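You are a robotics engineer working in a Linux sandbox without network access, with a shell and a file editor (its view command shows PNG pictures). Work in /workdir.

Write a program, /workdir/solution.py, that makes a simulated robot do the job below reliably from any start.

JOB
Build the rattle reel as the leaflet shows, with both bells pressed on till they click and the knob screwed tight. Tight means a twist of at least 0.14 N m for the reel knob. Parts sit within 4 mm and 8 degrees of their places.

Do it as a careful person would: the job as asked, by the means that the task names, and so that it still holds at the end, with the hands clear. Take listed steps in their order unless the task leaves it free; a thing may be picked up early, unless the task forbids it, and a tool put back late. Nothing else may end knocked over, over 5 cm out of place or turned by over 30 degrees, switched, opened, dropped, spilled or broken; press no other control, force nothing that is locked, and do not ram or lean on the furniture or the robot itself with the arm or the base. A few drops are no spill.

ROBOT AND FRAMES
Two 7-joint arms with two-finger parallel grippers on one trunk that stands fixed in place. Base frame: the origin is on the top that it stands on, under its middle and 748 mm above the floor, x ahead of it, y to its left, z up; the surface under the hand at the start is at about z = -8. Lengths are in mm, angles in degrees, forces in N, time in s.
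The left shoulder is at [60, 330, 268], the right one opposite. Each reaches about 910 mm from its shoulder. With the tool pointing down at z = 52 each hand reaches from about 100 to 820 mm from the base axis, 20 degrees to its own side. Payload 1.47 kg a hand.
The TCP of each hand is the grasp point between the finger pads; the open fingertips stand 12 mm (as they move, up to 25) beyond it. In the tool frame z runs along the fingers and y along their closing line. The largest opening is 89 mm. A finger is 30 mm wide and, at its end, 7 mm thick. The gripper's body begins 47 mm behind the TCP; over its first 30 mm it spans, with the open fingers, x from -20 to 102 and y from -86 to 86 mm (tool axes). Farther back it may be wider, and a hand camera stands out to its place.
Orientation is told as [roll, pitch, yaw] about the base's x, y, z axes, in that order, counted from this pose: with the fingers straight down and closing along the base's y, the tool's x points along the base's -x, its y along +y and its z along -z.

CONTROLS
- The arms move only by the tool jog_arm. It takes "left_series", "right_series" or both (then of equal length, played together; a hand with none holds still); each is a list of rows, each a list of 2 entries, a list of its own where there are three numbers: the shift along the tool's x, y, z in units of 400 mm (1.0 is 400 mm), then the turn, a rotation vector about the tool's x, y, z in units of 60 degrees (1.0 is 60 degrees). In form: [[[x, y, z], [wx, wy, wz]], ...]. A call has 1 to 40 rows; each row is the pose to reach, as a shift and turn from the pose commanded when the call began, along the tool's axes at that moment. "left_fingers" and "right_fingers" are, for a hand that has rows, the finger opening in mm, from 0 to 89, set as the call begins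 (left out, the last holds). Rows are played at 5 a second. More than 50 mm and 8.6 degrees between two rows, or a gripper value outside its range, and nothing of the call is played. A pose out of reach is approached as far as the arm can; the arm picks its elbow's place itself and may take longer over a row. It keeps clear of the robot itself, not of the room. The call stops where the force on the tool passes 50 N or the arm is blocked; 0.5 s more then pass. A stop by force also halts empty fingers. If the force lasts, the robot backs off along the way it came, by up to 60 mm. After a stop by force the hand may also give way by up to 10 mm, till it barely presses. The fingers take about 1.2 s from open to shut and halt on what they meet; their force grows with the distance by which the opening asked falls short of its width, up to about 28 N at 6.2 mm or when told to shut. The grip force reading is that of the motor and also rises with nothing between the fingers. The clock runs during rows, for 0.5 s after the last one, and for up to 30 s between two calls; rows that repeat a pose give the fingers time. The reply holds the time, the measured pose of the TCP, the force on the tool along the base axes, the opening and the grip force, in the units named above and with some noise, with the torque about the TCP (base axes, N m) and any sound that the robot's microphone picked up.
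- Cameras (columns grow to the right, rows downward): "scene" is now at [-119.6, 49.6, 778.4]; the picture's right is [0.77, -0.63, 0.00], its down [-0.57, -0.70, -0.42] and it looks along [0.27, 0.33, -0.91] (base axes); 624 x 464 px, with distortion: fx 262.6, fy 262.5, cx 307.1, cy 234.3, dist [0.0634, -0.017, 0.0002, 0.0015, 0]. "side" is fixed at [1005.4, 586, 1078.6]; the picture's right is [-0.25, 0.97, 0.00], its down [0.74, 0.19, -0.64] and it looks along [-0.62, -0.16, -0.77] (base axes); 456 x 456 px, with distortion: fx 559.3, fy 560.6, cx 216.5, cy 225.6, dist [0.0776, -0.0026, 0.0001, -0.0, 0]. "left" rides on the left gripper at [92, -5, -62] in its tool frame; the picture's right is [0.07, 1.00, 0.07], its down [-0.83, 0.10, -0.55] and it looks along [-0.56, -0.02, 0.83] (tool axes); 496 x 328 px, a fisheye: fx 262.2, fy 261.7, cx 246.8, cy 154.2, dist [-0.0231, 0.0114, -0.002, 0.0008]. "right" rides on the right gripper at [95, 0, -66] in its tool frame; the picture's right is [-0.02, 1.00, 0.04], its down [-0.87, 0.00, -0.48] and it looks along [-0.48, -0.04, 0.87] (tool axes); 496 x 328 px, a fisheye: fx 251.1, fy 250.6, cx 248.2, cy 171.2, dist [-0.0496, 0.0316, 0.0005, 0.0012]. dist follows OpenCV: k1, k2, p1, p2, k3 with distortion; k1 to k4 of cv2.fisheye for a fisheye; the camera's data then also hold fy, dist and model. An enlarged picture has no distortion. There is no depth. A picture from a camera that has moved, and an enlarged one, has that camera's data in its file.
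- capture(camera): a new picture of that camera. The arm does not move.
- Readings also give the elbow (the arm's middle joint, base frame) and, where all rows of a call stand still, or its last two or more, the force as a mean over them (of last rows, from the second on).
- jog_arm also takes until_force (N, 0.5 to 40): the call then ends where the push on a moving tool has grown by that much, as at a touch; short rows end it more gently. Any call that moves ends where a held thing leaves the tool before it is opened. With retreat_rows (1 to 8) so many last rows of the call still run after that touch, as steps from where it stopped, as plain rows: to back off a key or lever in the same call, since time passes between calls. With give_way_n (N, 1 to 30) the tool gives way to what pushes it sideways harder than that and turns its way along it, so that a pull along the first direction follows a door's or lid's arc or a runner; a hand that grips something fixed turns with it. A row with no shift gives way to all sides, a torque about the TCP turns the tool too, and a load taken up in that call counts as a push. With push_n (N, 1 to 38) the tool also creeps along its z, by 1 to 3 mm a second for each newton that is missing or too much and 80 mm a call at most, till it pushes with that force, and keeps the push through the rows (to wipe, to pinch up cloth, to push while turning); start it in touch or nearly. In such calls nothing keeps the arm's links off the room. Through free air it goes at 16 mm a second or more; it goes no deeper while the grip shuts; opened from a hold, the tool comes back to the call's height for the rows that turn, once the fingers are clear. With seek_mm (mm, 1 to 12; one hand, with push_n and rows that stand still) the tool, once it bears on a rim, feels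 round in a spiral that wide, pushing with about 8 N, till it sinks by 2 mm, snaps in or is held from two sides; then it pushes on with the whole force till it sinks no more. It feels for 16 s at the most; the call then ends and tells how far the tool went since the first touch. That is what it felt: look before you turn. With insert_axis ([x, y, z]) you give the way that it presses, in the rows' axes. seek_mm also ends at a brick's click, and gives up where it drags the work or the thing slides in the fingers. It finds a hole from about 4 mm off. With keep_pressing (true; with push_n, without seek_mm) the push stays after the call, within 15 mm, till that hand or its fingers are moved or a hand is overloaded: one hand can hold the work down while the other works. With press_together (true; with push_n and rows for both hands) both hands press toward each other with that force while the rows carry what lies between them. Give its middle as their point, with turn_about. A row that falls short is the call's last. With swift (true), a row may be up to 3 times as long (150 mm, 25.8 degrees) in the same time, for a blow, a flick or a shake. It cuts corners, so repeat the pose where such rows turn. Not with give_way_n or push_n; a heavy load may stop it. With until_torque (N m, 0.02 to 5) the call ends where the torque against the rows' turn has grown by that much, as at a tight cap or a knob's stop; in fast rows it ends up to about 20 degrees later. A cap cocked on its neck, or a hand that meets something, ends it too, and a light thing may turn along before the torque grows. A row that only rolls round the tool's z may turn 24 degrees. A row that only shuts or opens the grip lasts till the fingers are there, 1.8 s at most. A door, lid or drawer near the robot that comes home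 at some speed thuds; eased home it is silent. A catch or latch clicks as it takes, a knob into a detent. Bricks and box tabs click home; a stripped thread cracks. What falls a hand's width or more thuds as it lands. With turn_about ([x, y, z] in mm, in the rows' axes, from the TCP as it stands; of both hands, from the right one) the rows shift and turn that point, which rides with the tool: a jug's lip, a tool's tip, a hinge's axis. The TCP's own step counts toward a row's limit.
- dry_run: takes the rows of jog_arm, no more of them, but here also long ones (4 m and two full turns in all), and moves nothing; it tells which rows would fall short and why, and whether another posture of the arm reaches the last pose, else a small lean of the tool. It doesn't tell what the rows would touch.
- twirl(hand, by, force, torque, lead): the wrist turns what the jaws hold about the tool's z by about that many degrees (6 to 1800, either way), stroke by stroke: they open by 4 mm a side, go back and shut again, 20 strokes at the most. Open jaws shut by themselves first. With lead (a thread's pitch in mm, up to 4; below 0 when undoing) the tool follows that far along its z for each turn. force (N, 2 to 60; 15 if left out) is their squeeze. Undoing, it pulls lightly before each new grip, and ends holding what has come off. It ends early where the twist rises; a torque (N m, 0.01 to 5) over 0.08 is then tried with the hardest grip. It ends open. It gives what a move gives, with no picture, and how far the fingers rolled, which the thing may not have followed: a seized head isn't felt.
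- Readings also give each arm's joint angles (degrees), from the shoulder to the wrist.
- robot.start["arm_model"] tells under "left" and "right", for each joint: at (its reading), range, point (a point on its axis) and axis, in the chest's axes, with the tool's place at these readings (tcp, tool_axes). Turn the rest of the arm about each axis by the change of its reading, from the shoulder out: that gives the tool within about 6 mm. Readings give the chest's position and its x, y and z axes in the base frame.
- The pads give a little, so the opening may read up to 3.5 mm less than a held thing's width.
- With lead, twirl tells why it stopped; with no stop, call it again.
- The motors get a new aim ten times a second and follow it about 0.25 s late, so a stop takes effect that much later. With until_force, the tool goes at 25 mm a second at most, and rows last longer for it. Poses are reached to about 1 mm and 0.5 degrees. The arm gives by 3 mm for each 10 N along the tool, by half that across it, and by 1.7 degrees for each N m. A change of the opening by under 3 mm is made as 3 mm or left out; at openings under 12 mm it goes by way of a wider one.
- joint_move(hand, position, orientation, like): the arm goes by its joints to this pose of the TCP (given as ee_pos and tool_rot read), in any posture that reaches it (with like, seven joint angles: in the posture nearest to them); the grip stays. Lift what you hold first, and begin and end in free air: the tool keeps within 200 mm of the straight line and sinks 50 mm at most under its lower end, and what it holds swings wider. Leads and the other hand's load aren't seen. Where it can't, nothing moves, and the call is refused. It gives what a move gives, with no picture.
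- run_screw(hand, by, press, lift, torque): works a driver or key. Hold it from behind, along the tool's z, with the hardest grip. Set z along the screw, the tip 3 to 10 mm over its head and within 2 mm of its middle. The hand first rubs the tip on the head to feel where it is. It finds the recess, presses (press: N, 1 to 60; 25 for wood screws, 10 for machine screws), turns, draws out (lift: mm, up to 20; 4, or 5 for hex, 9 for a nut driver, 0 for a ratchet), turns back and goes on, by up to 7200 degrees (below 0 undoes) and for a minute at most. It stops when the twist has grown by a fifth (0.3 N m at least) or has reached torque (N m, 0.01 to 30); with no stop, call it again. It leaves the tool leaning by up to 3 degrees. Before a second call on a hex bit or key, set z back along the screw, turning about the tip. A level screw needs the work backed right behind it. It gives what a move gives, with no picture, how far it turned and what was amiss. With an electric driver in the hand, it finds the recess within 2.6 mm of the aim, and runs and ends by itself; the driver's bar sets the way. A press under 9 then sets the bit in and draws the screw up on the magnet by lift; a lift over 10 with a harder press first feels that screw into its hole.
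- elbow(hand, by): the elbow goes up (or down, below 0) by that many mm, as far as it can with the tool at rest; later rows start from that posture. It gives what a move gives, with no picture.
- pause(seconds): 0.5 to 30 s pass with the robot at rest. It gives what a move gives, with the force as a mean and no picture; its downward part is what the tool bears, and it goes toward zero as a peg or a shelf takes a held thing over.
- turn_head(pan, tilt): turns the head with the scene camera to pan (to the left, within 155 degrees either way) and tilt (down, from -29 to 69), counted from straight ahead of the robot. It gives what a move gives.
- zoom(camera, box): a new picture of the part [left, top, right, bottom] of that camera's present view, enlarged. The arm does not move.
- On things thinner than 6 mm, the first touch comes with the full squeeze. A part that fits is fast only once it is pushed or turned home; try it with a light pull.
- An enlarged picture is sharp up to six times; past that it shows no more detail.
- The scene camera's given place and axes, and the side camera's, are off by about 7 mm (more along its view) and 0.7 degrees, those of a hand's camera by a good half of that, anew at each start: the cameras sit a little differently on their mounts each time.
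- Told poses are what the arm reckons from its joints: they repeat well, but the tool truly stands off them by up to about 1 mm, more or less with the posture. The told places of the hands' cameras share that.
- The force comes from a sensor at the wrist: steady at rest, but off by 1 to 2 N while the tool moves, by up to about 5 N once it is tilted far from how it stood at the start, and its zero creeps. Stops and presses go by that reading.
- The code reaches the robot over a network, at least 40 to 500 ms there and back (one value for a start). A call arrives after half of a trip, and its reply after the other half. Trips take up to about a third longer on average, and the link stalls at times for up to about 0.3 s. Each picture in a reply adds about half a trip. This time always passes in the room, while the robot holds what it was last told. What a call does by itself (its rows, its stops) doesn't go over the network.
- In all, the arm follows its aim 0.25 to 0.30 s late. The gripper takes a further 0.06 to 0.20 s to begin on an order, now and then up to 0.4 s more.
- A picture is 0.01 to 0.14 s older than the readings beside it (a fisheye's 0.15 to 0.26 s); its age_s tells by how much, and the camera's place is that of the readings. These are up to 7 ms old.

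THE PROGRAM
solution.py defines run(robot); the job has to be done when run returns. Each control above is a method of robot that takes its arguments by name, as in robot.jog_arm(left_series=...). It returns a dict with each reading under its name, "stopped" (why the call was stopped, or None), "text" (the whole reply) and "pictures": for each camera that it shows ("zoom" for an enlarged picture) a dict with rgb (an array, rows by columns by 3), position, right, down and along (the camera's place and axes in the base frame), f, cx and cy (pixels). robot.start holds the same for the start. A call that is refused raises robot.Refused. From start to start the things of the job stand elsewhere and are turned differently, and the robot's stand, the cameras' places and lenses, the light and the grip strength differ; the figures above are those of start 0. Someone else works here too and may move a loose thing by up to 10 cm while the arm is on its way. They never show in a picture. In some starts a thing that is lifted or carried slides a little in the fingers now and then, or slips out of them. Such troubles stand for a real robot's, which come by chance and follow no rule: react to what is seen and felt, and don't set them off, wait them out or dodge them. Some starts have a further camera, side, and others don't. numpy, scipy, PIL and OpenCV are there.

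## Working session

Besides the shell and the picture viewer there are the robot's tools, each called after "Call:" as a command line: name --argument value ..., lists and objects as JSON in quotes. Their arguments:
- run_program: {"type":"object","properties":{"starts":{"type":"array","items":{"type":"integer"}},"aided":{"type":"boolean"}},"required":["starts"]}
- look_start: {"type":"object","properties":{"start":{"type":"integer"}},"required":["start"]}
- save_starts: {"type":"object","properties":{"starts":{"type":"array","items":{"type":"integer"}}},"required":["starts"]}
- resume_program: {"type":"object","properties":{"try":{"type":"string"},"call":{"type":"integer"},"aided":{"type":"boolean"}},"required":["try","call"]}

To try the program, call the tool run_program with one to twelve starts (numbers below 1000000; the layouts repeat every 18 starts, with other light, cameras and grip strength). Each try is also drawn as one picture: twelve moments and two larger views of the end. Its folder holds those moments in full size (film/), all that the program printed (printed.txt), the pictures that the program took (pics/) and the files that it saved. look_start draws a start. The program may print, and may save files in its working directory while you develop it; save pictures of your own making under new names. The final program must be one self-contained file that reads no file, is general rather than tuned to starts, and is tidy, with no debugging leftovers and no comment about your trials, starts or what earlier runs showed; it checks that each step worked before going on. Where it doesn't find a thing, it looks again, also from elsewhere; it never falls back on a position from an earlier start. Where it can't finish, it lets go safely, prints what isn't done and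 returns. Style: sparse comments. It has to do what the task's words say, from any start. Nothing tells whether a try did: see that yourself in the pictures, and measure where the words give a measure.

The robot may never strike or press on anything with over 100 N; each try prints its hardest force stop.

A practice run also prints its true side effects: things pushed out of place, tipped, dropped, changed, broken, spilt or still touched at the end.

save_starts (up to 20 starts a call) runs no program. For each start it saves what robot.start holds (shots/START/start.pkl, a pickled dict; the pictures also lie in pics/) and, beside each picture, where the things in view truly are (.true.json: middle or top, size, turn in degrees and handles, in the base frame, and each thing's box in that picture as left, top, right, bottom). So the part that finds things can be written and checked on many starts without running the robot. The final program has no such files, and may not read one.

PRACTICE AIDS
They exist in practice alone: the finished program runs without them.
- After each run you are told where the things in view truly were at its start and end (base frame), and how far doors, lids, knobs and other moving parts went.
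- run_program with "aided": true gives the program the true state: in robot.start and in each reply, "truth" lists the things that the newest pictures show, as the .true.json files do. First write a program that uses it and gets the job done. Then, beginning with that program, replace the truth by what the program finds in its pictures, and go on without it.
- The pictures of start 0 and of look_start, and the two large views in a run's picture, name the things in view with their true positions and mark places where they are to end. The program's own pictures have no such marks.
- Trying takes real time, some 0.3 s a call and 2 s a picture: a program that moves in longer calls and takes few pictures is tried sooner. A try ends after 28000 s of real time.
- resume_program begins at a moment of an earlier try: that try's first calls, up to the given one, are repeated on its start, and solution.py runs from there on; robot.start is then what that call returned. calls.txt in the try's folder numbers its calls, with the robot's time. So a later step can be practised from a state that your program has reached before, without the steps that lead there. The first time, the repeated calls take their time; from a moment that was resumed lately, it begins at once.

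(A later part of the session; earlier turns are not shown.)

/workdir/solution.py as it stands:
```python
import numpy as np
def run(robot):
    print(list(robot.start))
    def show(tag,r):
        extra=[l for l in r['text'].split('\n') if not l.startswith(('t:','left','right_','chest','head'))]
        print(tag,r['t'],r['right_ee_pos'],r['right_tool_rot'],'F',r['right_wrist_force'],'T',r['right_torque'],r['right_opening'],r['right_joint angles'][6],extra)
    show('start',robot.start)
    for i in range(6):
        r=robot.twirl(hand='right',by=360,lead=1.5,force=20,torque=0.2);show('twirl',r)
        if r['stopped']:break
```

```bash
cd /workdir && cat src/70_sight.py
```

```text
# ---------------------------------------------------------------- keeping track of the parts

TILTS = {PLATE: [0], SPACER: [0, 90], PEGGED: [0], BELL: [94, 0], RUNG: [0, 90], COVER: [0], KNOB: [0]}
CELL = 6


def tilt_of(pose):
    return angle(pose.axis, Z)


class Sight:
    def __init__(self, rig):
        self.rig, self.room = rig, rig.room
        self.growth, self.scene_error = 0.035, np.zeros(3)
        self.cells = np.full((MAP_SIZE[1] // CELL, MAP_SIZE[0] // CELL), np.nan)
        rows, columns = np.indices(self.cells.shape) * CELL + CELL / 2
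        self.places = np.dstack([columns, -rows]) + MAP_CORNER

    def loose(self, shape):
        return sorted((p for p in self.room.parts if p.shape is shape and not p.fitted), key=lambda p: -p.merit)

    def fitted(self, *shapes):
        return [p for p in self.room.parts if p.fitted and p.shape in (shapes or KIT)]

    @property
    def plate(self):
        return (self.fitted(PLATE) or self.loose(PLATE))[0]

    def survey(self):
        """Looks over the whole table from the head, with the arms out of the way."""
        for hand in self.rig.hands:
            hand.park()
        lens = self.rig.robot.start['pictures']['scene']
        extent = np.tile(lens['rgb'].shape[1::-1], 2)
        views = []
        for box in [(-9, -9, 9, 9)] + [(x, y, x + 0.86, y + 0.64) for x in (-0.82, -0.04) for y in (-0.68, -0.12)]:
            box = np.clip(np.tile([lens['cx'], lens['cy']], 2) + lens['f'] * np.array(box), 0, extent)
            picture = self.rig.call('zoom', camera='scene', box=[int(a) for a in box])['pictures']['zoom']
            views.append(View(picture, camera_pose(picture) + self.scene_error))
            self.rig.mask(views[-1], 22)
        self.room.leaflets = find_leaflets(views[0], self.room.table) or self.room.leaflets
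        self.scan(views)

    def scan(self, views):
        room = self.room
        for view in views:
            for leaflet in room.leaflets:
                for y, z in itertools.product(range(-225, 225, 75), range(-5, 315, 80)):
                    view.cover(leaflet(leaflet_points([y, y + 75], [z, z + 80])))
        above = Overhead(views, room.table)
        shown = [p for p in room.parts if not p.fitted and above.shows(p.pose(p.shape.hull(15))) == 1]
        seen = cv2.resize(above.open, self.cells.shape[::-1], interpolation=cv2.INTER_AREA) > 0.99
        for part in self.fitted():
            above.cover(part.pose(np.vstack([part.shape.hull(8), Z * (part.shape.height + 20)]) * room.size))
        kinds = [(shape, tilt) for shape in KIT if len(self.fitted(shape)) < KIT[shape] for tilt in TILTS[shape]]
        found = [Part(fit.shape, fit.pose, merit(fit)) for fit in above.parts(kinds, room.size, self.growth)]
        room.parts[:] = found + [p for p in room.parts if p.fitted or p not in shown and all(
            norm(room.middle(p) - room.middle(new)) > 30 for new in found)]
        clutter = above.clutter() * cv2.erode(above.open, round_kernel(4))
        self.cells[seen] = cv2.resize(clutter, self.cells.shape[::-1], interpolation=cv2.INTER_AREA)[seen]
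        self.index_clutter()

    def index_clutter(self):
        spots = self.places[self.cells > 0.25]
        self.room.clutter = cKDTree(spots) if len(spots) else None

    def viewpoints(self, hand, point, distances, leans, aside=0, inward=25):
        """Costs and postures from which the hand's camera sees the point at these angles off the tool's axis."""
        ray = turn(Y * -inward) @ turn(X * aside) @ Z
        tracks = [[Pose(point - R @ (hand.camera.p + distance * ray), R)] for distance in distances
                  for R in (leaning(yaw, lean) for lean in leans for yaw in range(0, 360, 20))]
        cost, q = hand.appraise(tracks, hand.opening)
        return cost + np.repeat(np.arange(len(tracks) // 18), 18) / 2 + hand.effort(q), q

    def approach(self, point, distances):
        """Takes the handier camera to look down on the point."""
        options = [(*self.viewpoints(hand, point, distances, (20, 0, 45)), hand) for hand in self.rig.hands]
        cost, q, hand = min(options, key=lambda option: option[0].min())
        if cost.min() == np.inf:
            raise Trouble('no camera gets there')
        hand.travel(q[cost.argmin()])
        return hand

    def scout(self, point):
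        hand = self.approach(point, (430, 360))
        views = [hand.look(point + side * hand.pose.R[:, 1], 235) for side in (-130, 130)]
        for view in views:
            self.rig.mask(view, 12)
        self.scan(views)

    def need(self, shape):
        """The loose parts of this shape; hunts for them all over the table if none is known."""
        room, tried = self.room, []
        while not self.loose(shape):
            if len(tried) == 7:
                raise Missing(f'no {shape.name} is to be seen')
            if len(tried) == 2:
                self.survey()
            centre = np.mean([p.pose.p[:2] for p in room.parts] + [[300, 0]], 0)
            hope = (0.1 + np.isnan(self.cells)) * np.exp(-(norm(self.places - centre) / 500) ** 2)
            for place in tried:
                hope *= 1 - np.exp(-(norm(self.places - place) / 200) ** 2)
            for distance in room.distances(np.dstack([self.places, np.full(hope.shape, room.table + 5)]), room.parts):
                hope *= distance > 0
            tried.append(self.places.reshape(-1, 2)[blur(hope * (self.places[..., 0] > 0), 60 / CELL).argmax()])
            with contextlib.suppress(Trouble):
                if not self.loose(shape):
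                    self.scout(np.r_[tried[-1], room.table])
        return self.loose(shape)[:KIT[shape] - len(self.fitted(shape))]

    def inspect(self, hand, part):
        """Measures a loose part in a close-up; looks round the place if it isn't there."""
        room, shape = self.room, part.shape
        middle = room.middle(part)
        view = hand.look(middle, max(shape.radius, shape.height / 2) + 22)
        spot = np.r_[middle[:2], room.table]
        poses = [pose for tilt in TILTS[shape] for pose in shape.rests(tilt, spot, room.size)]
        fits = [Fit(shape, [view], pose, room.size, FLAT) for _, pose in view.search(shape, poses, room.size, 18, step=0.9)[:4]]
        best = max(fits, key=lambda fit: fit.score)
        if best.score < 0.3:
            room.parts.remove(part)
            self.scout(spot)
            raise Trouble(f'the {shape.name} is not where it was')
        part.pose, part.merit = best.pose, 1.0

    def calibrate(self, hand):
        """Finds how the hand's camera sits, the kit's size and the table's height, from views of the plate."""
        room, plate = self.room, self.plate
        views, fits, expected = [], [], plate.pose
        for distance, lean in ((360, 20), (270, 0), (290, 40), (280, -10)):
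            cost, q = self.viewpoints(hand, expected(30 * Z), (distance, distance + 70), (lean, lean / 2 + 10))
            for view in views:
                cost += [2 * np.exp(-(angle(hand.arm.pose(a).R[:, 1], view.tool.R[:, 1]) / 60) ** 2) for a in q]
            if cost.min() == np.inf:
                raise Trouble('the camera does not get to the plate')
            hand.travel(q[cost.argmin()])
            views.append(hand.look(expected(30 * Z), 125 if views else 150))
            _, pose = views[-1].search(PLATE, [expected], room.size, 32, self.on_plate(), 2)[0]
            fits.append(Fit(PLATE, views[-1:], pose, room.size, [5, 5, 8, 1, 1, 3], 6, others=self.on_plate()))
            if fits[-1].score < 0.35:
                return self.lose_plate()
            expected = Pose(np.r_[fits[0].pose.p[:2], room.table], turn(Z * fits[0].pose.yaw))
        spread = np.array([4, 4, 4, 0.6, 0.6, 0.6, 9, 9, 0.5 + 200 * self.growth, 0.1, 0.1, 3, self.growth])

        def unpack(x):
            x = x * spread
            mount = Pose(hand.camera.p + x[:3], turn(x[3:6])) @ Pose(-hand.camera.p) @ hand.mount
            for view, told in zip(views, cameras):
                view.camera = view.tool @ mount @ told
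            return mount, expected @ Pose(x[6:9], turn(x[9:12])), room.size + x[12]

        def misses(x):
            _, pose, size = unpack(x)
            return np.concatenate([((v.project(pose(P * size)) - uv) * n).sum(1) * w ** 0.5
                                   for v, (P, uv, n, w) in zip(views, found)] + [0.25 * x] * 9)

        cameras = [(view.tool @ hand.mount).inv @ view.camera for view in views]
        found = [(*fit.found[0][:3], fit.support) for fit in fits]
        solution = least_squares(misses, np.zeros(13), loss='soft_l1')
        mount, pose, size = unpack(solution.x)
        if np.percentile(abs(solution.fun), 80) > 2:
            raise Trouble('the views of the plate disagree')
        if self.growth:
            self.correct(pose.p - plate.pose.p)
            room.table, room.size, self.growth = pose.p[2], size, 0.0
        hand.mount, hand.calibrated, plate.fitted = mount, True, True
        self.move_plate(pose)

    def correct(self, error):
        """Shifts what the head has seen by the error that it made on the plate."""
        error = error if norm(error[:2]) < 32 else error * Z
        self.scene_error, self.places = error, self.places + error[:2]
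        self.room.leaflets = [leaflet + error for leaflet in self.room.leaflets]
        for part in self.room.parts:
            part.pose += error
        self.index_clutter()

    def on_plate(self):
        return [(p.shape, p.pose) for p in self.fitted() if p.shape is not PLATE]

    def move_plate(self, pose):
        change = pose @ self.plate.pose.inv
        for part in self.fitted():
            part.pose = change @ part.pose

    def lose_plate(self):
        spot = self.plate.pose.p
        self.room.parts.remove(self.plate)
        self.scout(spot)
        raise Trouble('the plate is not where it was')

    def watch_reel(self, hand):
        """Measures the plate and the turn of the reel on it."""
        room, plate = self.room, self.plate
        view = hand.look(plate.pose(45 * Z), 105)
        if hand.load:
            view.cover((view.tool @ hand.grip)(hand.load.shape.hull(3) * room.size))
        level = Pose(np.r_[plate.pose.p[:2], room.table], turn(Z * plate.pose.yaw))
        fit = Fit(PLATE, [view], level, room.size, [3, 3, 0.7, 0.2, 0.2, 3], 4, others=self.on_plate())
        if fit.score < 0.35:
            self.lose_plate()
        self.move_plate(fit.pose)
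        if turning := self.fitted(PEGGED, BELL, RUNG, COVER):
            disc = self.fitted(PEGGED)[0].pose
            reel = joined([(p.shape, disc.inv @ p.pose) for p in turning], room.size)
            seat = plate.pose @ Pose(Z * SEAT[PEGGED] * room.size, turn(Z * (disc.yaw - plate.pose.yaw)))
            poses = [seat @ Pose(R=turn(Z * yaw)) for yaw in range(-180, 180, 4)]
            tries = [seat] + [pose for _, pose in view.search(reel, poses, room.size, 0)[:3]]
            fits = [Fit(reel, [view], pose, room.size, [0.5, 0.5, 0.3, 0.5, 0.5, 3], others=[(PLATE, plate.pose)]) for pose in tries]
            best = max(fits, key=lambda f: f.score + 0.02 * (f is fits[0]))
            for part in turning:
                part.pose = best.pose @ disc.inv @ part.pose
        return view

    def watch_load(self, hand):
        """Measures how the part sits in the fingers."""
        room, shape = self.room, hand.load.shape
        view = hand.look((hand.pose @ hand.grip)(shape.middle), max(shape.radius, shape.height / 2) + 12)
        return view, Fit(shape, [view], view.tool @ hand.grip, room.size, [3, 0.5, 3, 0.7, 6, 2], 3, axes=view.tool.R)
```

```bash
cd /workdir && cat src/80_job.py; cat exp/devlog.py exp/run1.py; cat mk.sh build.sh
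```

```text
# ---------------------------------------------------------------- the job

FINGER_HALF = 15.3
WIDTH = {SPACER: 26, PEGGED: 26, BELL: 21, RUNG: 19, COVER: 26, KNOB: 32}

# Holds on an upright part: the tool's lean, the height on the part's axis of the fingertips' edge, and the
# axis's place along that edge. A leaning tool lets the axle pass the palm.
HOLDS = {SPACER: [(38, 3.6, -12), (0, 2, 0)], PEGGED: [(38, 16, -11), (0, 15, 0)], BELL: [(0, 9, 0)],
         RUNG: [(0, 28, 0)], COVER: [(0, 12, 0)], KNOB: [(0, 7, 0)]}

# The height at which a part first meets what it goes onto, and how far back and up the hand stays to see that.
ENTRY = {SPACER: 126.3, PEGGED: 126.3, BELL: 48, RUNG: 52, COVER: 126.3, KNOB: 126.3}
STAND_OFF = {SPACER: (50, 25), PEGGED: (110, 30), BELL: (0, 15), RUNG: (0, 15), COVER: (70, 90), KNOB: (10, 40)}


class Plan:
    def __init__(self, cost=np.inf, hand=None, part=None, hold=None, posture=None):
        self.cost, self.hand, self.part, self.hold, self.posture = cost, hand, part, hold, posture


def cheapest(plans):
    return min(plans, key=lambda plan: plan.cost, default=Plan())


class Job:
    def __init__(self, robot):
        self.rig = Rig(robot)
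        self.room, self.sight = self.rig.room, Sight(self.rig)

    def width(self, shape):
        return WIDTH[shape] * self.room.size

    def holds(self, part):
        """Tool poses, in the part's frame, from which it can be put down upright."""
        size, tip = self.room.size, finger_tip(self.width(part.shape))
        if tilt_of(part.pose) < 45:
            return [Pose(Z * height * size - R @ [across, 0, tip], R) for lean, height, across in HOLDS[part.shape]
                    for R in (leaning(yaw, lean) for yaw in range(0, 360, 15))]
        holds = []
        point = part.pose(Z * size * {BELL: 13.5, RUNG: 20}.get(part.shape, 7))
        for lean in (57, 50, 64, -30, -36, -42):
            across = np.sign(lean) * min(10, (point[2] - self.room.table - 1) / abs(np.sin(np.radians(lean))) - FINGER_HALF)
            R = leaning(heading(part.pose.axis) + 180 * (lean > 0), lean)
            holds.append(part.pose.inv @ Pose(point - R @ [across, 0, tip], R))
        return holds

    def seats(self, shape):
        """The free places for a part of this shape, each in every way round that fits."""
        size, sight = self.room.size, self.sight
        base = sight.plate.pose
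        if shape in (BELL, RUNG, COVER):
            base = sight.fitted(PEGGED)[0].pose @ Pose(-Z * SEAT[PEGGED] * size)
        places = [base @ Pose(np.array([x, y, SEAT[shape]]) * size) for x, y in {BELL: STUDS, RUNG: PEGS}.get(shape, [(0, 0)])]
        if shape is COVER:
            places = [Pose(sight.plate.pose(Z * SEAT[COVER] * size), turn(Z * base.yaw))]
        return [place @ Pose(R=turn(Z * yaw)) for place in places for yaw in range(0, 360, shape.period or 15)
                if all(norm(place.p - part.pose.p) > 10 for part in sight.fitted(shape))]

    def pick_track(self, part, hold):
        tool = part.pose @ hold
        return [tool + 75 * Z, tool + 35 * Z, tool]

    def lay_track(self, shape, place, hold):
        tool = place @ hold
        corners = tool([(x, 0, finger_tip(self.width(shape))) for x in (-FINGER_HALF, FINGER_HALF)])
        tool += Z * max(0, self.room.table + 0.5 - corners[:, 2].min())
        return [tool + 75 * Z, tool + 35 * Z, tool]

    def fit_track(self, shape, seat, hold):
        """Where the tool looks from, where it stands over the seat, and where it lets go."""
        tool, top = seat @ hold, self.sight.plate.pose(Z * PLATE.height * self.room.size)
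        over = tool + Z * (top[2] - seat.p[2])
        back, up = STAND_OFF[shape]
        if shape in (SPACER, PEGGED) and hold.axis[2] < -0.95:
            tool += Z * max(0, top[2] - tool.p[2] - 44)
        return [over + (up * Z - back * compass(tool.yaw)), over + 10 * Z, tool]

    def rate_places(self, hand, shape, places, holds, track):
        """Costs and first postures, by hold and place."""
        tracks = [track(shape, place, hold) for hold in holds for place in places]
        keys = np.array([np.r_[t[0].p, t[-1].p, 50 * t[0].R.ravel()] for t in tracks]).round()
        _, first, again = np.unique(keys + 0.0, axis=0, return_index=True, return_inverse=True)
        cost, q = hand.appraise([tracks[i] for i in first], self.width(shape) + 8, skip=[self.part])
        fall = [t[-1].p[2] - (place @ hold).p[2] for t, (hold, place) in zip(tracks, itertools.product(holds, places))]
        again = again.reshape(len(holds), -1)
        return cost[again] + 0.2 * np.reshape(fall, again.shape), q[again]

    def plan(self, part, holds, places, track, extra=0):
        plans, self.part = [], part
        for hand in self.rig.hands:
            cost, q = hand.appraise([self.pick_track(part, hold) for hold in holds], self.width(part.shape) + 14)
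            usable = np.flatnonzero(cost < np.inf)
            if len(usable):
                then, ends = self.rate_places(hand, part.shape, places, [holds[i] for i in usable], track)
                cost[usable] += hand.effort(q[usable]) + (then + extra + hand.effort(ends, q[usable, None])).min(1)
                best = cost.argmin()
                plans.append(Plan(cost[best], hand, part, holds[best], q[best]))
        return cheapest(plans)

    def bare_spots(self, part, count):
        """Roomy places on the table, not far from the part and from the middle."""
        room, sight = self.room, self.sight
        bare = cv2.distanceTransform(np.uint8(sight.cells < 0.25), cv2.DIST_L2, 3) * CELL
        spots = np.dstack([sight.places, np.full(bare.shape, room.table + 5)])[::3, ::3].reshape(-1, 3)
        gap = np.min([bare[::3, ::3].ravel(), *room.distances(spots, [part])], 0) - max(part.shape.radius, 30)
        worth = np.minimum(gap, 70) - norm(spots - part.pose.p) / 12 - norm(spots - [330, 0, 0]) / 6
        worth[gap < 10], chosen = -np.inf, []
        while len(chosen) < count and worth.max() > -np.inf:
            chosen.append(spots[worth.argmax()] - 5 * Z)
            worth[norm(spots - chosen[-1]) < 90] = -np.inf
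        return chosen

    def pick(self, plan):
        hand, part = plan.hand, plan.part
        hand.travel(plan.posture)
        planned = part.pose @ plan.hold
        hand.fingers(self.width(part.shape) + 14)
        self.sight.inspect(hand, part)
        if tilt_of(part.pose) < 45:
            turns = [part.pose @ Pose(R=turn(Z * yaw)) for yaw in range(0, 360, part.shape.period or 1)]
            part.pose = min(turns, key=lambda pose: abs(wrap((pose @ plan.hold).yaw - planned.yaw)))
        tool = part.pose @ plan.hold
        if norm(rotvec(tool.R @ planned.R.T)) > 12 or hand.appraise([[tool]], hand.opening)[0][0] == np.inf:
            raise Trouble(f'the {part.shape.name} lies otherwise than it seemed')
        hand.line(tool + Z * (part.pose(part.shape.hull())[:, 2].max() - tool([0, 0, 25])[2] + 20))
        hand.line(tool + 3 * Z, 5, until_force=5)
        hand.settle(tool, 0.5)
        hand.fingers(0)
        hand.load, hand.grip = part, hand.pose.inv @ part.pose
        hand.grip += -Y * hand.grip.p[1]
        self.check_load(hand)
        self.sight.watch_load(hand)
        hand.shift(75 * Z)
        self.check_load(hand)

    def check_load(self, hand):
        if abs(hand.opening + 1.5 - self.width(hand.load.shape)) > 4:
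            raise Trouble(f'the {hand.load.shape.name} is not in the fingers')

    def carry(self, hand, places, track):
        """Takes the load toward the handiest place; returns which."""
        (cost,), (q,) = self.rate_places(hand, hand.load.shape, places, [hand.grip.inv], track)
        best = (cost + hand.effort(q)).argmin()
        if cost[best] == np.inf:
            raise Trouble(f'the {hand.load.shape.name} cannot be brought there')
        hand.travel(q[best])
        self.check_load(hand)
        return best

    def release(self, hand, place):
        part, hand.load = hand.load, None
        part.pose = place
        hand.fingers(self.width(part.shape) + 8)

    def lay(self, hand, places):
        shape = hand.load.shape
        place = places[self.carry(hand, places, self.lay_track)]
        self.sight.watch_load(hand)
        high, _, tool = self.lay_track(shape, place, hand.grip.inv)
        hand.line(tool + 5 * Z)
        hand.line(tool + -1.5 * Z, 1.5, until_force=4)
        self.release(hand, place)
        hand.line(high)

    def fit(self, hand):
        part, shape, sight, size = hand.load, hand.load.shape, self.sight, self.room.size
        which = self.carry(hand, self.seats(shape), self.fit_track)
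        sight.watch_load(hand)
        sight.watch_reel(hand)
        seat = self.seats(shape)[which]
        look, over, tool = self.fit_track(shape, seat, hand.grip.inv)
        entry = seat @ hand.grip.inv + Z * (ENTRY[shape] - SEAT[shape]) * size
        hand.line(over)
        hand.line(entry + 3 * Z)
        hand.settle(entry + 3 * Z)
        if shape is KNOB:
            self.screw(hand, tool)
        elif shape is BELL:
            self.press(hand, tool)
        else:
            self.slide(hand, tool)
        self.release(hand, seat)
        hand.shift(Z * (over.p[2] - hand.aim.p[2]))
        hand.line(look)
        part.fitted = True
        view = sight.watch_reel(hand)
        Fit(shape, [view], part.pose, size, [0.4, 0.4, 4, 1, 1, 1], 3, others=[(p.shape, p.pose) for p in sight.fitted() if p is not part])

    def slide(self, hand, tool):
        for depth, step in ((8, 2), (200, 6), (9, 1.5)):
            left = hand.aim.p[2] - tool.p[2]
            by = min(depth, left - 3 if step > 2 else left + 1)
            if by > 1 and not hand.shift(-Z * by, step, until_force=6) and hand.pose.p[2] - tool.p[2] > 1.5:
                hand.jog([hand.aim] * 2, push_n=8, seek_mm=3, insert_axis=(-Z @ hand.aim.R).tolist())

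    def press(self, hand, tool):
        self.slide(hand, tool + 4 * Z)
        hand.jog([hand.aim] * 15, push_n=38)

    def screw(self, hand, tool):
        hand.shift(-8 * Z, 1.5, until_force=5)

    def advance(self, shape):
        """One move toward fitting the next part of this shape."""
        sight, plans = self.sight, {}
        for part in sight.need(shape):
            if tilt_of(part.pose) < 45:
                plans[self.plan(part, self.holds(part), self.seats(shape), self.fit_track)] = None
        if not plans:
            part = sight.need(shape)[0]
            if part.merit < 1:
                return sight.inspect(sight.approach(self.room.middle(part), (250, 330)), part)
            spots = [np.r_[self.room.middle(part)[:2], self.room.table]] + self.bare_spots(part, 3)
            places = [Pose(spot, turn(Z * yaw)) for spot in spots for yaw in range(0, 360, 20)]
            plans[self.plan(part, self.holds(part), places, self.lay_track)] = places
        plan = cheapest(plans)
        if plan.cost == np.inf:
            raise Trouble(f'no hand gets at the {shape.name}')
        if not plan.hand.calibrated:
            return sight.calibrate(plan.hand)
        self.part = plan.part
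        self.pick(plan)
        if plans[plan]:
            self.lay(plan.hand, plans[plan])
        else:
            self.fit(plan.hand)

    def build(self):
        sight = self.sight
        for hand in self.rig.hands:
            hand.shift(Z * max(0, 400 - hand.pose.p[2]), 45)
        sight.survey()
        sight.need(PLATE)
        sight.calibrate(sight.approach(sight.plate.pose(30 * Z), (360, 430)))
        for shape in SEAT:
            while len(sight.fitted(shape)) < KIT[shape]:
                self.advance(shape)


# ---- dev instrumentation
import pickle,time
np.set_printoptions(precision=2,suppress=True,linewidth=200)
LOG=[];OUT=open('out.txt','w');RIG=[None]
def say(*a):
    print(f"[{RIG[0].state['t']:.0f}]" if RIG[0] else '',*a,file=OUT,flush=True)
_call=Rig.call
def call(self,name,**k):
    RIG[0]=self
    try:r=_call(self,name,**k)
    except Trouble as e:say('REFUSED',e);raise
    self.n=getattr(self,'n',0)+1
    extra=[l for l in r['text'].split('\n') if not l.startswith(('t:','left','right','chest','head'))]
    if name not in('zoom','capture') and(extra or r['stopped']):
        h=k.get('hand') or('left' if 'left_series' in k else 'right')
        say(f'  #{self.n}',name,{a:b for a,b in k.items() if 'series' not in a and a not in('position','orientation','like','insert_axis')},' | '.join(extra)[:420],r[h+'_ee_pos'],'F',r[h+'_wrist_force'],'T',r[h+'_torque'])
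    return r
Rig.call=call
VIEWS=[]
_vi=View.__init__
def vi(self,*a,**k):
    _vi(self,*a,**k);self.id=len(VIEWS);VIEWS.append(self);self.marks=[]
View.__init__=vi
def dump():
    pickle.dump([dict(rgb=v.rgb.astype(np.uint8),open=v.open>0,f=v.f,c=v.centre,cam=(v.camera.p,v.camera.R),tool=v.tool and(v.tool.p,v.tool.R),marks=v.marks) for v in VIEWS],open('views.pkl','wb'))
_fi=Fit.__init__
def fi(self,shape,views,pose,size,*a,**k):
    _fi(self,shape,views,pose,size,*a,**k);i=0
    for v,f in zip(views,self.found):
        n=len(f[0])
        if hasattr(v,'marks'):v.marks.append((shape.name,v.project(self.pose(f[0]*size)).astype(np.float32),self.support[i:i+n].astype(np.float32),self.score,self.pose.p,self.pose.R,size,pose.p,pose.R))
        i+=n
Fit.__init__=fi
NAMES={'reel wall plate':PLATE,'axle spacer':SPACER,'pegged disc':PEGGED,'reel rung':RUNG,'cover disc':COVER,'sleigh bell':BELL,'reel knob':KNOB}
def from_truth(room,truth):
    for t in truth:
        c=np.array(t['centre'],float)
        if t['name']=='reel wall plate':room.size=t['size'][0]/170;room.table=t['foot_top_z'][0]
    for t in truth:
        c=np.array(t['centre'],float)
        if t['name'] in NAMES:
            s=NAMES[t['name']];R=turn(Z*t['yaw'])@turn(Y*t['tilt']);p=c-R[:,2]*s.height*room.size/2
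            room.parts.append(Part(s,Pose(p,R)))
        if t['name']=='reel leaflet':
            room.leaflets.append(Pose(c*[1,1,0]+Z*room.table-compass(t['yaw']+90)*t['size'][1]/2,turn(Z*t['yaw'])))
def fmt(p):return f"{p.p.round(1)} yaw {p.yaw:.1f} tilt {angle(p.axis,Z):.1f}"
def wrapm(cls,name,before=None,after=None):
    f=getattr(cls,name,None)
    if f is None:return
    def g(self,*a,**k):
        if before:before(self,*a,**k)
        r=f(self,*a,**k)
        if after:after(self,r,*a,**k)
        return r
    setattr(cls,name,g)
def lean_of(p):return round(float(np.degrees(np.arcsin(p.R[2,0]))))
wrapm(Sight,'scan',after=lambda s,r,v:say('scan v',v[0].id,'; '.join(f"{p.shape.name[:4]}{s.room.middle(p)[:2].round()}t{tilt_of(p.pose):.0f} {p.merit:.2f}" for p in s.room.parts if not p.fitted)))
wrapm(Sight,'inspect',before=lambda s,h,p,*a:setattr(s,'_b',s.room.middle(p)),after=lambda s,r,h,p,*a:say('inspect v',len(VIEWS)-1,p.shape.name,fmt(p.pose),'moved',(s.room.middle(p)-s._b).round(1),[round(float(m[3]),2) for m in VIEWS[-1].marks]))
wrapm(Sight,'calibrate',after=lambda s,r,h:say('calib',h.side,(h.mount(h.camera.p)-h.camera.p),rotvec(h.mount.R),'size %.4f table %.2f'%(s.room.size,s.room.table),fmt(s.plate.pose),'scene err',s.scene_error))
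wrapm(Sight,'watch_reel',after=lambda s,r,h,*a:say('reel v',r.id,fmt(s.plate.pose),[fmt(p.pose) for p in s.fitted(PEGGED)],[round(float(m[3]),2) for m in r.marks]))
def _wl(s,r,h,*a):
    v=VIEWS[-1];m=max(v.marks,key=lambda m:m[3]);c=h.load.shape.middle
    say('load v',v.id,'shift',(Pose(m[4],m[5])(c)-Pose(m[7],m[8])(c))@v.tool.R,'turn',rotvec(m[5]@m[8].T)@v.tool.R,'score %.2f'%m[3],'open',h.opening)
wrapm(Sight,'watch_load',after=_wl)
wrapm(Job,'pick',before=lambda s,p:say('PICK',p.part.shape.name,p.hand.side,'cost %.1f'%p.cost,'lean',lean_of(p.part.pose@p.hold),p.posture.round(),'call',s.rig.n))
for _n in('slide','press','screw'):
    wrapm(Job,_n,before=lambda s,h,t,*a,_n=_n,**k:say(_n,'from',h.pose.p-t.p,'call',s.rig.n,h.joints.round()),after=lambda s,r,h,t,*a,_n=_n,**k:say(_n,'done',h.pose.p-t.p,'F',h.read('wrist_force'),'call',s.rig.n))
def run(robot):
    import traceback,os,sys
    sys.path.insert(0,'/workdir/tools');from tr import truth
    s=int(os.getcwd().split('start')[-1])%18
    _s=Sight.survey
    def survey(self):
        _s(self);self.room.parts[:]=[];self.room.leaflets=[];from_truth(self.room,truth(s))
        say('true size',self.room.size,self.room.table,fmt(self.plate.pose))
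        for p in self.room.parts:p.merit=.9
    Sight.survey=survey
    try:Job(robot).build()
    except Exception:say(traceback.format_exc())
    dump()
#!/bin/bash
# dev build: libs + instrumentation + experiment
cd /workdir; cat src/[1-8]*.py > tools/lib.py; cat src/[1-8]*.py exp/devlog.py "$@" > solution.py; python -c "import ast;ast.parse(open('solution.py').read())"
#!/bin/bash
cd /workdir; cat src/[1-8]*.py > tools/lib.py; cat src/[1-8]*.py ${1:-src/90_run.py} > solution.py
```

```bash
cd /workdir; cat tools/data.py tools/vw.py tools/dev.py tools/tr.py; ls runs; cat solution.py | head -40
```

```text
from dev import *
import glob
NAMES={'reel wall plate':PLATE,'axle spacer':SPACER,'pegged disc':PEGGED,'reel rung':RUNG,'cover disc':COVER,'sleigh bell':BELL,'reel knob':KNOB}
def survey(s):
    L=pickle.load(open(glob.glob(f'/workdir/runs/00[56]_start{s}/log.pkl')[0],'rb'))
    return L
SS=[0,1,3,4,5,6,7,8,9,11,12,13,15,16,17]
def true_room(s):
    room=Room(start(s)['head pan, tilt'][0]);T=truth(s)
    for t in T:
        if t['name']=='reel wall plate':room.size=t['size'][0]/170;room.table=t['foot_top_z'][0]
    for t in T:
        c=np.array(t['centre'],float)
        if t['name'] in NAMES:
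            sh=NAMES[t['name']];R=turn(Z*t['yaw'])@turn(Y*t['tilt']);room.parts.append(Part(sh,Pose(c-R[:,2]*sh.height*room.size/2,R)))
        if t['name']=='reel leaflet':room.leaflets.append(Pose(c*[1,1,0]+Z*room.table-compass(t['yaw']+90)*t['size'][1]/2,turn(Z*t['yaw'])))
    return room
class FakeRobot:
    def __init__(self,st):self.start=st
def views_of(s):
    L=survey(s);st=start(s);rig=Rig(FakeRobot(st));out=[]
    for grp in (L[1:6],L[6:7],L[7:8],L[8:9]):
        if not grp:continue
        rig.state.update(grp[0]['st']);V=[View(l['pic'],camera_pose(l['pic'])) for l in grp]
        for v,l in zip(V,grp):
            rig.mask(v,22 if l['cam']=='scene' else 10)
            if l['cam']!='scene':
                h=rig.hands[l['cam']=='right'];tool=h.pose;y,tip,spare=44,12,6
                for side in(-1,1):v.cover(tool([(x, side * (y + out), z) for x in (-16 - spare, 16 + spare) for out, z in ((-spare, tip + spare), (8 + spare, tip + spare), (14 + spare, tip - 10), (30, tip - 60), (-spare, tip - 60))]))
        out.append(V)
    return out
import sys;sys.path.insert(0,'/workdir/tools')
from dev import *
import glob
def load(r):return pickle.load(open(glob.glob(f'/workdir/runs/{r}/views.pkl')[-1],'rb'))
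def toview(d):
    v=View(dict(rgb=d['rgb'],f=d['f'],cx=d['c'][0],cy=d['c'][1]),Pose(*d['cam']),d['tool'] and Pose(*d['tool']));v.open=np.float32(d['open']);return v
def draw(d,tag=''):
    im=np.uint8(d['rgb']*(.6+.4*d['open'][...,None]))[:,:,::-1].copy();best={}
    for m in d['marks']:
        if m[0] not in best or m[3]>best[m[0]][3]:best[m[0]]=m
    for m in best.values():
        for uv,w in zip(m[1],m[2]):cv2.circle(im,np.int32(uv.round()),1,(255,255,0) if w>.4 else(255,0,255),-1)
    cv2.putText(im,tag+' '+' '.join(f'{m[0][:4]} {m[3]:.2f}' for m in best.values()),(3,18),0,.6,(255,255,255),2);return im
if __name__=='__main__':
    # vw.py cols width run:idx,idx run:idx ...
    ims=[]
    for a in sys.argv[3:]:
        r,ii=a.split(':');V=load(r)
        ims+=[draw(V[i],f"{r.split('start')[-1]}:{i}") for i in eval('['+ii+']')]
    mont(ims,'/tmp/a.png',int(sys.argv[1]),int(sys.argv[2]))
import sys,pickle;sys.path.insert(0,'/workdir/tools');sys.path.insert(0,'/workdir/exp')
from lib import *
from mont import mont
from base import project
from tr import truth
np.set_printoptions(precision=2,suppress=True,linewidth=200)
def start(s):return pickle.load(open(f'/workdir/shots/{s}/start.pkl','rb'))
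def kin(st,h):return Kinematics(st['arm_model'][h],Pose(st['chest position'],np.array(st['chest axes']).T))
import json,glob,pickle
def truth(s):
    d={}
    for f in glob.glob(f'/workdir/shots/{s}/pics/*.true.json'):
        for t in json.load(open(f))['things']:
            d[(t['name'],tuple(t['centre']))]=t
    return [d[k] for k in sorted(d)]
if __name__=='__main__':
  import sys
  for s in map(int,sys.argv[1:]):
    st=pickle.load(open(f'shots/{s}/start.pkl','rb'))
    print('==',s,st['left_ee_pos'],st['right_ee_pos'],st['head pan, tilt'],list(st['pictures']))
    o=[]
    for t in truth(s):
        c=[int(x) for x in t['centre']]
        n=t['name'].replace('reel ','').replace('sleigh ','')
        if n.startswith(('decoy','label')): o.append(f"{n[:7]}{c[:2]}");continue
        o.append(f"{n}{c}{'x'.join(str(int(x)) for x in t['size'])} y{int(t['yaw'])}"+(f" T{t['tilt']}" if t['tilt'] else ''))
    print('; '.join(o).replace(', ',','))
002_start0
003_start2
004_start2
005_start0
005_start1
005_start4
006_start11
006_start12
006_start13
006_start15
006_start16
006_start17
006_start3
006_start5
006_start6
006_start7
006_start8
006_start9
007_start2
008_start2
009_start13
009_start4
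009_start6
010_start2
import numpy as np
def run(robot):
    print(list(robot.start))
    def show(tag,r):
        extra=[l for l in r['text'].split('\n') if not l.startswith(('t:','left','right_','chest','head'))]
        print(tag,r['t'],r['right_ee_pos'],r['right_tool_rot'],'F',r['right_wrist_force'],'T',r['right_torque'],r['right_opening'],r['right_joint angles'][6],extra)
    show('start',robot.start)
    for i in range(6):
        r=robot.twirl(hand='right',by=360,lead=1.5,force=20,torque=0.2);show('twirl',r)
        if r['stopped']:break
```

```bash
cd /workdir && ls runs/008_start2 runs/010_start2 runs/010_start2/film; cat runs/010_start2/printed.txt | cut -c1-600; tail -30 runs/008_start2/out.txt | cut -c1-330; python tools/tr.py 2 0
```

```text
runs/008_start2:
calls.txt
film
film.png
out.txt
pics
printed.txt
solution.py
views.pkl

runs/010_start2:
calls.txt
film
film.png
printed.txt
solution.py

runs/010_start2/film:
00_0s.png
01_31s.png
02_58s.png
03_92s.png
04_120s.png
05_157s.png
06_196s.png
07_249s.png
08_313s.png
09_410s.png
10_507s.png
11_685s.png
['stopped', 'text', 't', 'left_ee_pos', 'left_tool_rot', 'left_wrist_force', 'left_torque', 'left_opening', 'left_gripper_force', 'left_joint angles', 'left_elbow', 'right_ee_pos', 'right_tool_rot', 'right_wrist_force', 'right_torque', 'right_opening', 'right_gripper_force', 'right_joint angles', 'right_elbow', "right joints allow a turn about the tool's z of", 'chest position', 'chest axes', 'head pan, tilt', 'stopped in row 4 (right hand)', 'truth', 'pictures', 'arm_model']
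start 512.3 [275.2, -43.3, 152.4] [0.3, -0.1, 11.6] F [-1.7, -0.3, 1.1] T [-0.03, -0.09, 0.02] 30.4 -139.4 ["right joints allow a turn about the tool's z of: [360.0, -40.0]", "stopped in row 4 (right hand): the force on the tool changed by as much as was asked; the commanded pose now lies on the row's line, as far along as the tool got"]
twirl 532.1 [277.5, -46.4, 151.3] [-0.1, 0.3, -168.8] F [0.0, -0.1, -0.2] T [-0.02, 0.0, 0.02] 45.2 33.5 ['fingers rolled: 360.0', 'strokes: 3']
twirl 561.8 [277.4, -45.9, 149.1] [-0.7, 0.3, -169.0] F [0.0, -0.1, -0.1] T [-0.01, -0.01, 0.02] 45.2 31.2 ['fingers rolled: 360.0', 'strokes: 4']
twirl 592.5 [277.5, -45.6, 148.7] [-0.6, 0.5, -168.9] F [0.1, 0.0, -0.1] T [-0.03, 0.0, 0.02] 45.2 30.7 ['fingers rolled: 360.0', 'strokes: 4']
twirl 622.5 [277.2, -45.3, 148.6] [-1.7, 0.4, -169.1] F [-0.1, 0.0, -0.1] T [-0.03, -0.02, 0.01] 45.6 30.5 ['fingers rolled: 360.0', 'strokes: 4']
twirl 653.6 [277.0, -45.6, 148.8] [-1.9, 0.6, -169.0] F [0.0, -0.1, -0.1] T [-0.02, 0.0, 0.01] 45.6 29.7 ['fingers rolled: 360.0', 'strokes: 4']
twirl 684.5 [275.5, -44.3, 148.4] [-1.7, 0.2, -168.9] F [-0.1, -0.1, -0.1] T [0.0, -0.02, 0.03] 45.6 29.7 ['fingers rolled: 360.0', 'strokes: 4']
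[388] slide from [ 0.07  0.04 12.81] call 224 [ 57. -13.   2. 154.   1.  38.  23.]
[393] slide done [-0.13  1.14  0.31] F [ 1.  -0.6  2.3] call 226
[398] reel v 52 [272.4 -42.9  -3.7] yaw -93.8 tilt 0.1 ['[272.6 -43.6  26.8] yaw -99.4 tilt 0.2'] [0.79, 0.65, 0.65, 0.51, 0.65]
[398] PICK rung right cost 2.8 lean 0 [ 32. -43. -33. 167. -27.  55.  54.] call 230
[402] inspect v 53 rung [ 310.  -320.1   -3.4] yaw 0.0 tilt 0.0 moved [ 0.1 -0.1 -0.3] [0.59, 0.15, 0.18, 0.16]
[414] load v 54 shift [-0.73 -0.03  1.71] turn [-0.32  3.09  0.06] score 0.30 open 18.8
[419] load v 55 shift [0.82 0.23 0.46] turn [ 0.06  2.32 -0.01] score 0.29 open 18.8
[419] reel v 56 [274.9 -43.1  -3.6] yaw -93.9 tilt 0.1 ['[275.  -43.9  26.8] yaw -99.6 tilt 0.2'] [0.69, 0.62, 0.62, 0.48, 0.46]
[426] slide from [-0.02  0.12 12.48] call 248 [ 46.  -6.   2. 146.  -0.  39.  12.]
[431] slide done [0.68 0.82 0.28] F [ 0.  -0.5  2.7] call 251
[436] reel v 57 [275.  -43.1  -3.8] yaw -93.8 tilt 0.1 ['[273.7 -43.7  26.6] yaw -100.0 tilt 0.2'] [0.69, 0.68, 0.68, 0.68, 0.62]
[436] PICK cover disc right cost 3.5 lean 0 [ 73.  26.  -0. 102.   0.  52. -33.] call 255
[443] inspect v 58 cover disc [226.9 215.   -3.4] yaw 16.3 tilt 0.0 moved [-0.   0.9 -0.3] [0.66, 0.54, 0.54, 0.52]
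[454] load v 59 shift [ 0.19 -0.29  3.01] turn [-0.06 -0.84 -0.17] score 0.47 open 25.6
[459] load v 60 shift [-1.32  0.09  4.14] turn [ 0.03 -3.14  0.08] score 0.33 open 25.6
[459] reel v 61 [277.1 -42.7  -2.5] yaw -93.8 tilt 0.1 ['[276.5 -42.9  27.9] yaw -100.1 tilt 0.3'] [0.66, 0.75, 0.75, 0.75, 0.67]
[468] slide from [ 0.16  0.11 35.65] call 274 [  47.  -16.    5.  146.    2.   50. -119.]
[469]   #275 jog_arm {'until_force': 6} stopped in row 4 (right hand): the force on the tool changed by as much as was asked; the commanded pose now lies on the row's line, as far along as the tool got [277.0, -42.5, 156.5] F [-0.2, -0.4, 0.5] T [-0.02, 0.0, 0.02]
[477]   #276 jog_arm {'push_n': 8, 'seek_mm': 3} the right tool went since the first touch: [-4.9, -0.6, -33.9] | stopped in row 2 (right hand): it sank and bears again, or is held from two sides; the commanded pose is now the measured one [272.4, -43.1, 122.6] F [0.3, -0.2, 0.5] T [0.01, -0.01, 0.02]
[478] slide done [-4.14 -0.09  1.65] F [-0.9 -1.5  4.9] call 277
[485] reel v 62 [276.1 -43.5  -2.3] yaw -93.8 tilt 0.0 ['[275.4 -43.7  28.2] yaw -99.7 tilt 0.4'] [0.71, 0.59, 0.56, 0.59, 0.54]
[485] PICK knob right cost 1.1 lean 0 [  44.   19.   -0.  115.    0.   47. -138.] call 281
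[490] inspect v 63 knob [430.6  35.1  -3.4] yaw 0.0 tilt 0.0 moved [-1.4  0.  -0.2] [0.5]
[498] load v 64 shift [ 1.03 -0.04  1.21] turn [-0.01  0.09  0.  ] score 0.29 open 30.4
[502] load v 65 shift [ 0.03 -0.03  2.9 ] turn [-0.05  0.73  0.  ] score 0.39 open 30.4
[502] reel v 66 [274.1 -43.   -3.8] yaw -93.9 tilt 0.0 ['[273.8 -43.1  26.7] yaw -99.7 tilt 0.7'] [0.72, 0.56, 0.5, 0.51, 0.51]
[512] screw from [-0.31  0.03 11.8 ] call 299 [  52.  -16.    1.  147.    1.   49. -139.]
[513]   #300 jog_arm {'until_force': 5} stopped in row 5 (right hand): the force on the tool changed by as much as was asked; the commanded pose now lies on the row's line, as far along as the tool got [274.1, -43.6, 151.9] F [-2.0, 0.6, 1.7] T [0.01, -0.02, 0.04]
[513] screw done [-0.41 -0.47 11.8 ] F [-2.   0.6  1.7] call 300
[517] reel v 67 [276.4 -42.9  -3.9] yaw -94.2 tilt 0.0 ['[275.9 -43.1  26.5] yaw -99.9 tilt 1.0'] [0.66, 0.43, 0.36, 0.24, 0.37]
== 2 [383.2, 77.5, 345.2] [411.9, -210.5, 299.4] [-3.0, 63.0] ['scene', 'right', 'left', 'side']
axle spacer[183,120,3]26x26x14 y-139; cover disc[227,214,9]106x106x26 y-74; decoy b[461,-547]; decoy w[239,-502]; decoy w[325,-520]; pegged disc[407,141,11]106x106x30 y-38; knob[432,35,6]32x32x20 y-133; leaflet[624,-135,119]391x179x247 y-87; rung[139,-50,26]19x19x60 y1; rung[310,-320,26]19x19x60 y119; rung[419,-91,26]19x19x60 y100; rung[474,-63,26]19x19x60 y3; wall plate[276,-40,58]167x118x124 y-94; bell[293,-174,6]21x21x26 y-44 T94; bell[453,-288,6]21x21x26 y141 T94
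== 0 [68.4, 730.1, 331.2] [386.3, 62.6, 287.1] [50.8, 65.2] ['scene', 'right', 'left', 'side']
axle spacer[378,450,-1]25x25x14 y127; cover disc[89,562,5]105x105x25 y-13; decoy b[410,-79]; decoy w[225,-50]; decoy w[329,-107]; label f[107,1007]; pegged disc[363,659,7]105x105x29 y-179; knob[404,266,2]31x31x20 y28; leaflet[585,377,128]431x198x272 y-85; rung[151,99,22]18x18x59 y101; rung[248,205,22]18x18x59 y-108; rung[385,173,22]18x18x59 y15; rung[453,270,22]18x18x59 y128; wall plate[259,419,54]165x117x123 y-178; bell[38,103,2]20x20x26 y34 T94; bell[424,106,2]20x20x26 y6 T94
```

```bash
cd /workdir && ls runs/*.png 2>/dev/null | tail; ls runs/010_start2/*; nproc; free -g
```

```text
runs/010_start2/calls.txt
runs/010_start2/film.png
runs/010_start2/printed.txt
runs/010_start2/solution.py

runs/010_start2/film:
00_0s.png
01_31s.png
02_58s.png
03_92s.png
04_120s.png
05_157s.png
06_196s.png
07_249s.png
08_313s.png
09_410s.png
10_507s.png
11_685s.png
2
               total        used        free      shared  buff/cache   available
Mem:               3           0           3           0           0           3
Swap:              0           0           0
```

View /workdir/runs/010_start2/film.png

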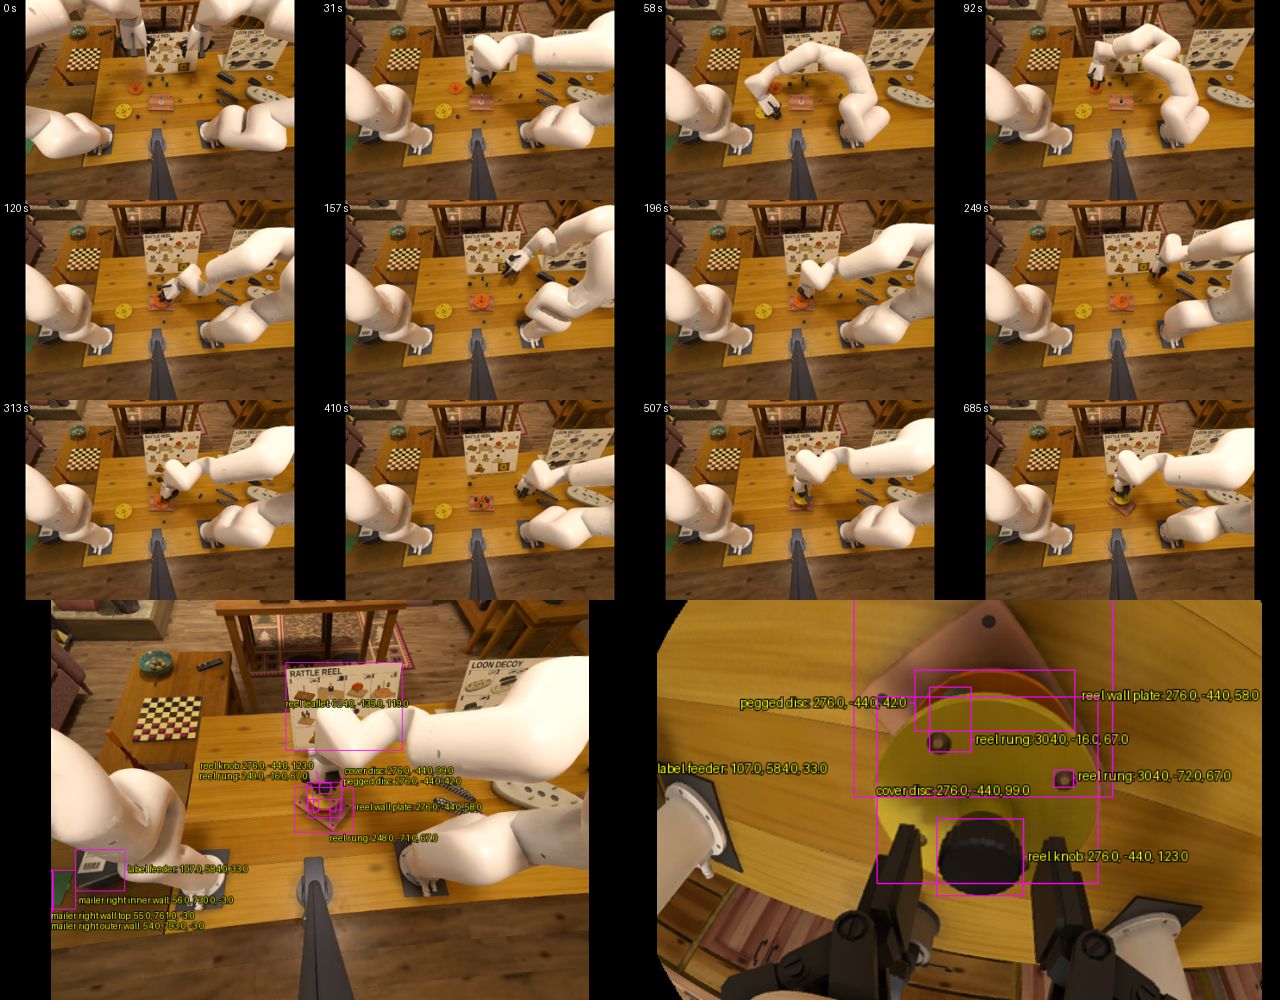

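```bash
cd /workdir && cat > solution.py <<'EOF'
import numpy as np
def run(robot):
    def show(tag,r):
        extra=[l for l in r['text'].split('\n') if not l.startswith(('t:','left','right','chest','head'))]
        print(tag,r['t'],r['right_ee_pos'],r['right_tool_rot'],'F',r['right_wrist_force'],'T',r['right_torque'],r['right_opening'],r['right_joint angles'][6],[e[:80] for e in extra])
    def tr():
        r=robot.capture(camera='right')
        print('   ',[(t['name'][-5:],t['centre'],t['yaw'],t['tilt']) for t in r['truth'] if t['name'] in('reel knob','reel wall plate')])
    show('start',robot.start);tr()
    r=robot.start
    def roll(a,dz=0,n=None,**k):
        n=n or int(abs(a)/20)+1
        rows=[[[0,0,dz*i/n/400],[0,0,a*i/n/60]] for i in list(range(1,n+1))+[n,n]]
        return robot.jog_arm(right_series=rows,**k)
    for s in range(4):
        for i in range(5):
            f=r['right_wrist_force'][2]
            r=roll(60,np.clip((7-f)/3.3,-1,2),n=6,until_torque=0.12);show('roll',r)
            if i%2==0 or r['stopped']:tr()
            if r['stopped']:break
        if r['stopped']:break
        r=roll(0,-np.clip(r['right_wrist_force'][2]/3.3,0,3));show('unload',r)
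        r=roll(0,right_fingers=42);r=roll(-300,n=13);r=roll(0,right_fingers=0);show('regrip',r)
    for i in range(8):
        f=r['right_wrist_force'][2]
        r=roll(4,np.clip((8-f)/3.3,-1,2),n=2);show('roll',r);tr()
        if abs(r['right_torque'][2])>0.3:break
EOF
```

```text
(no output)
```

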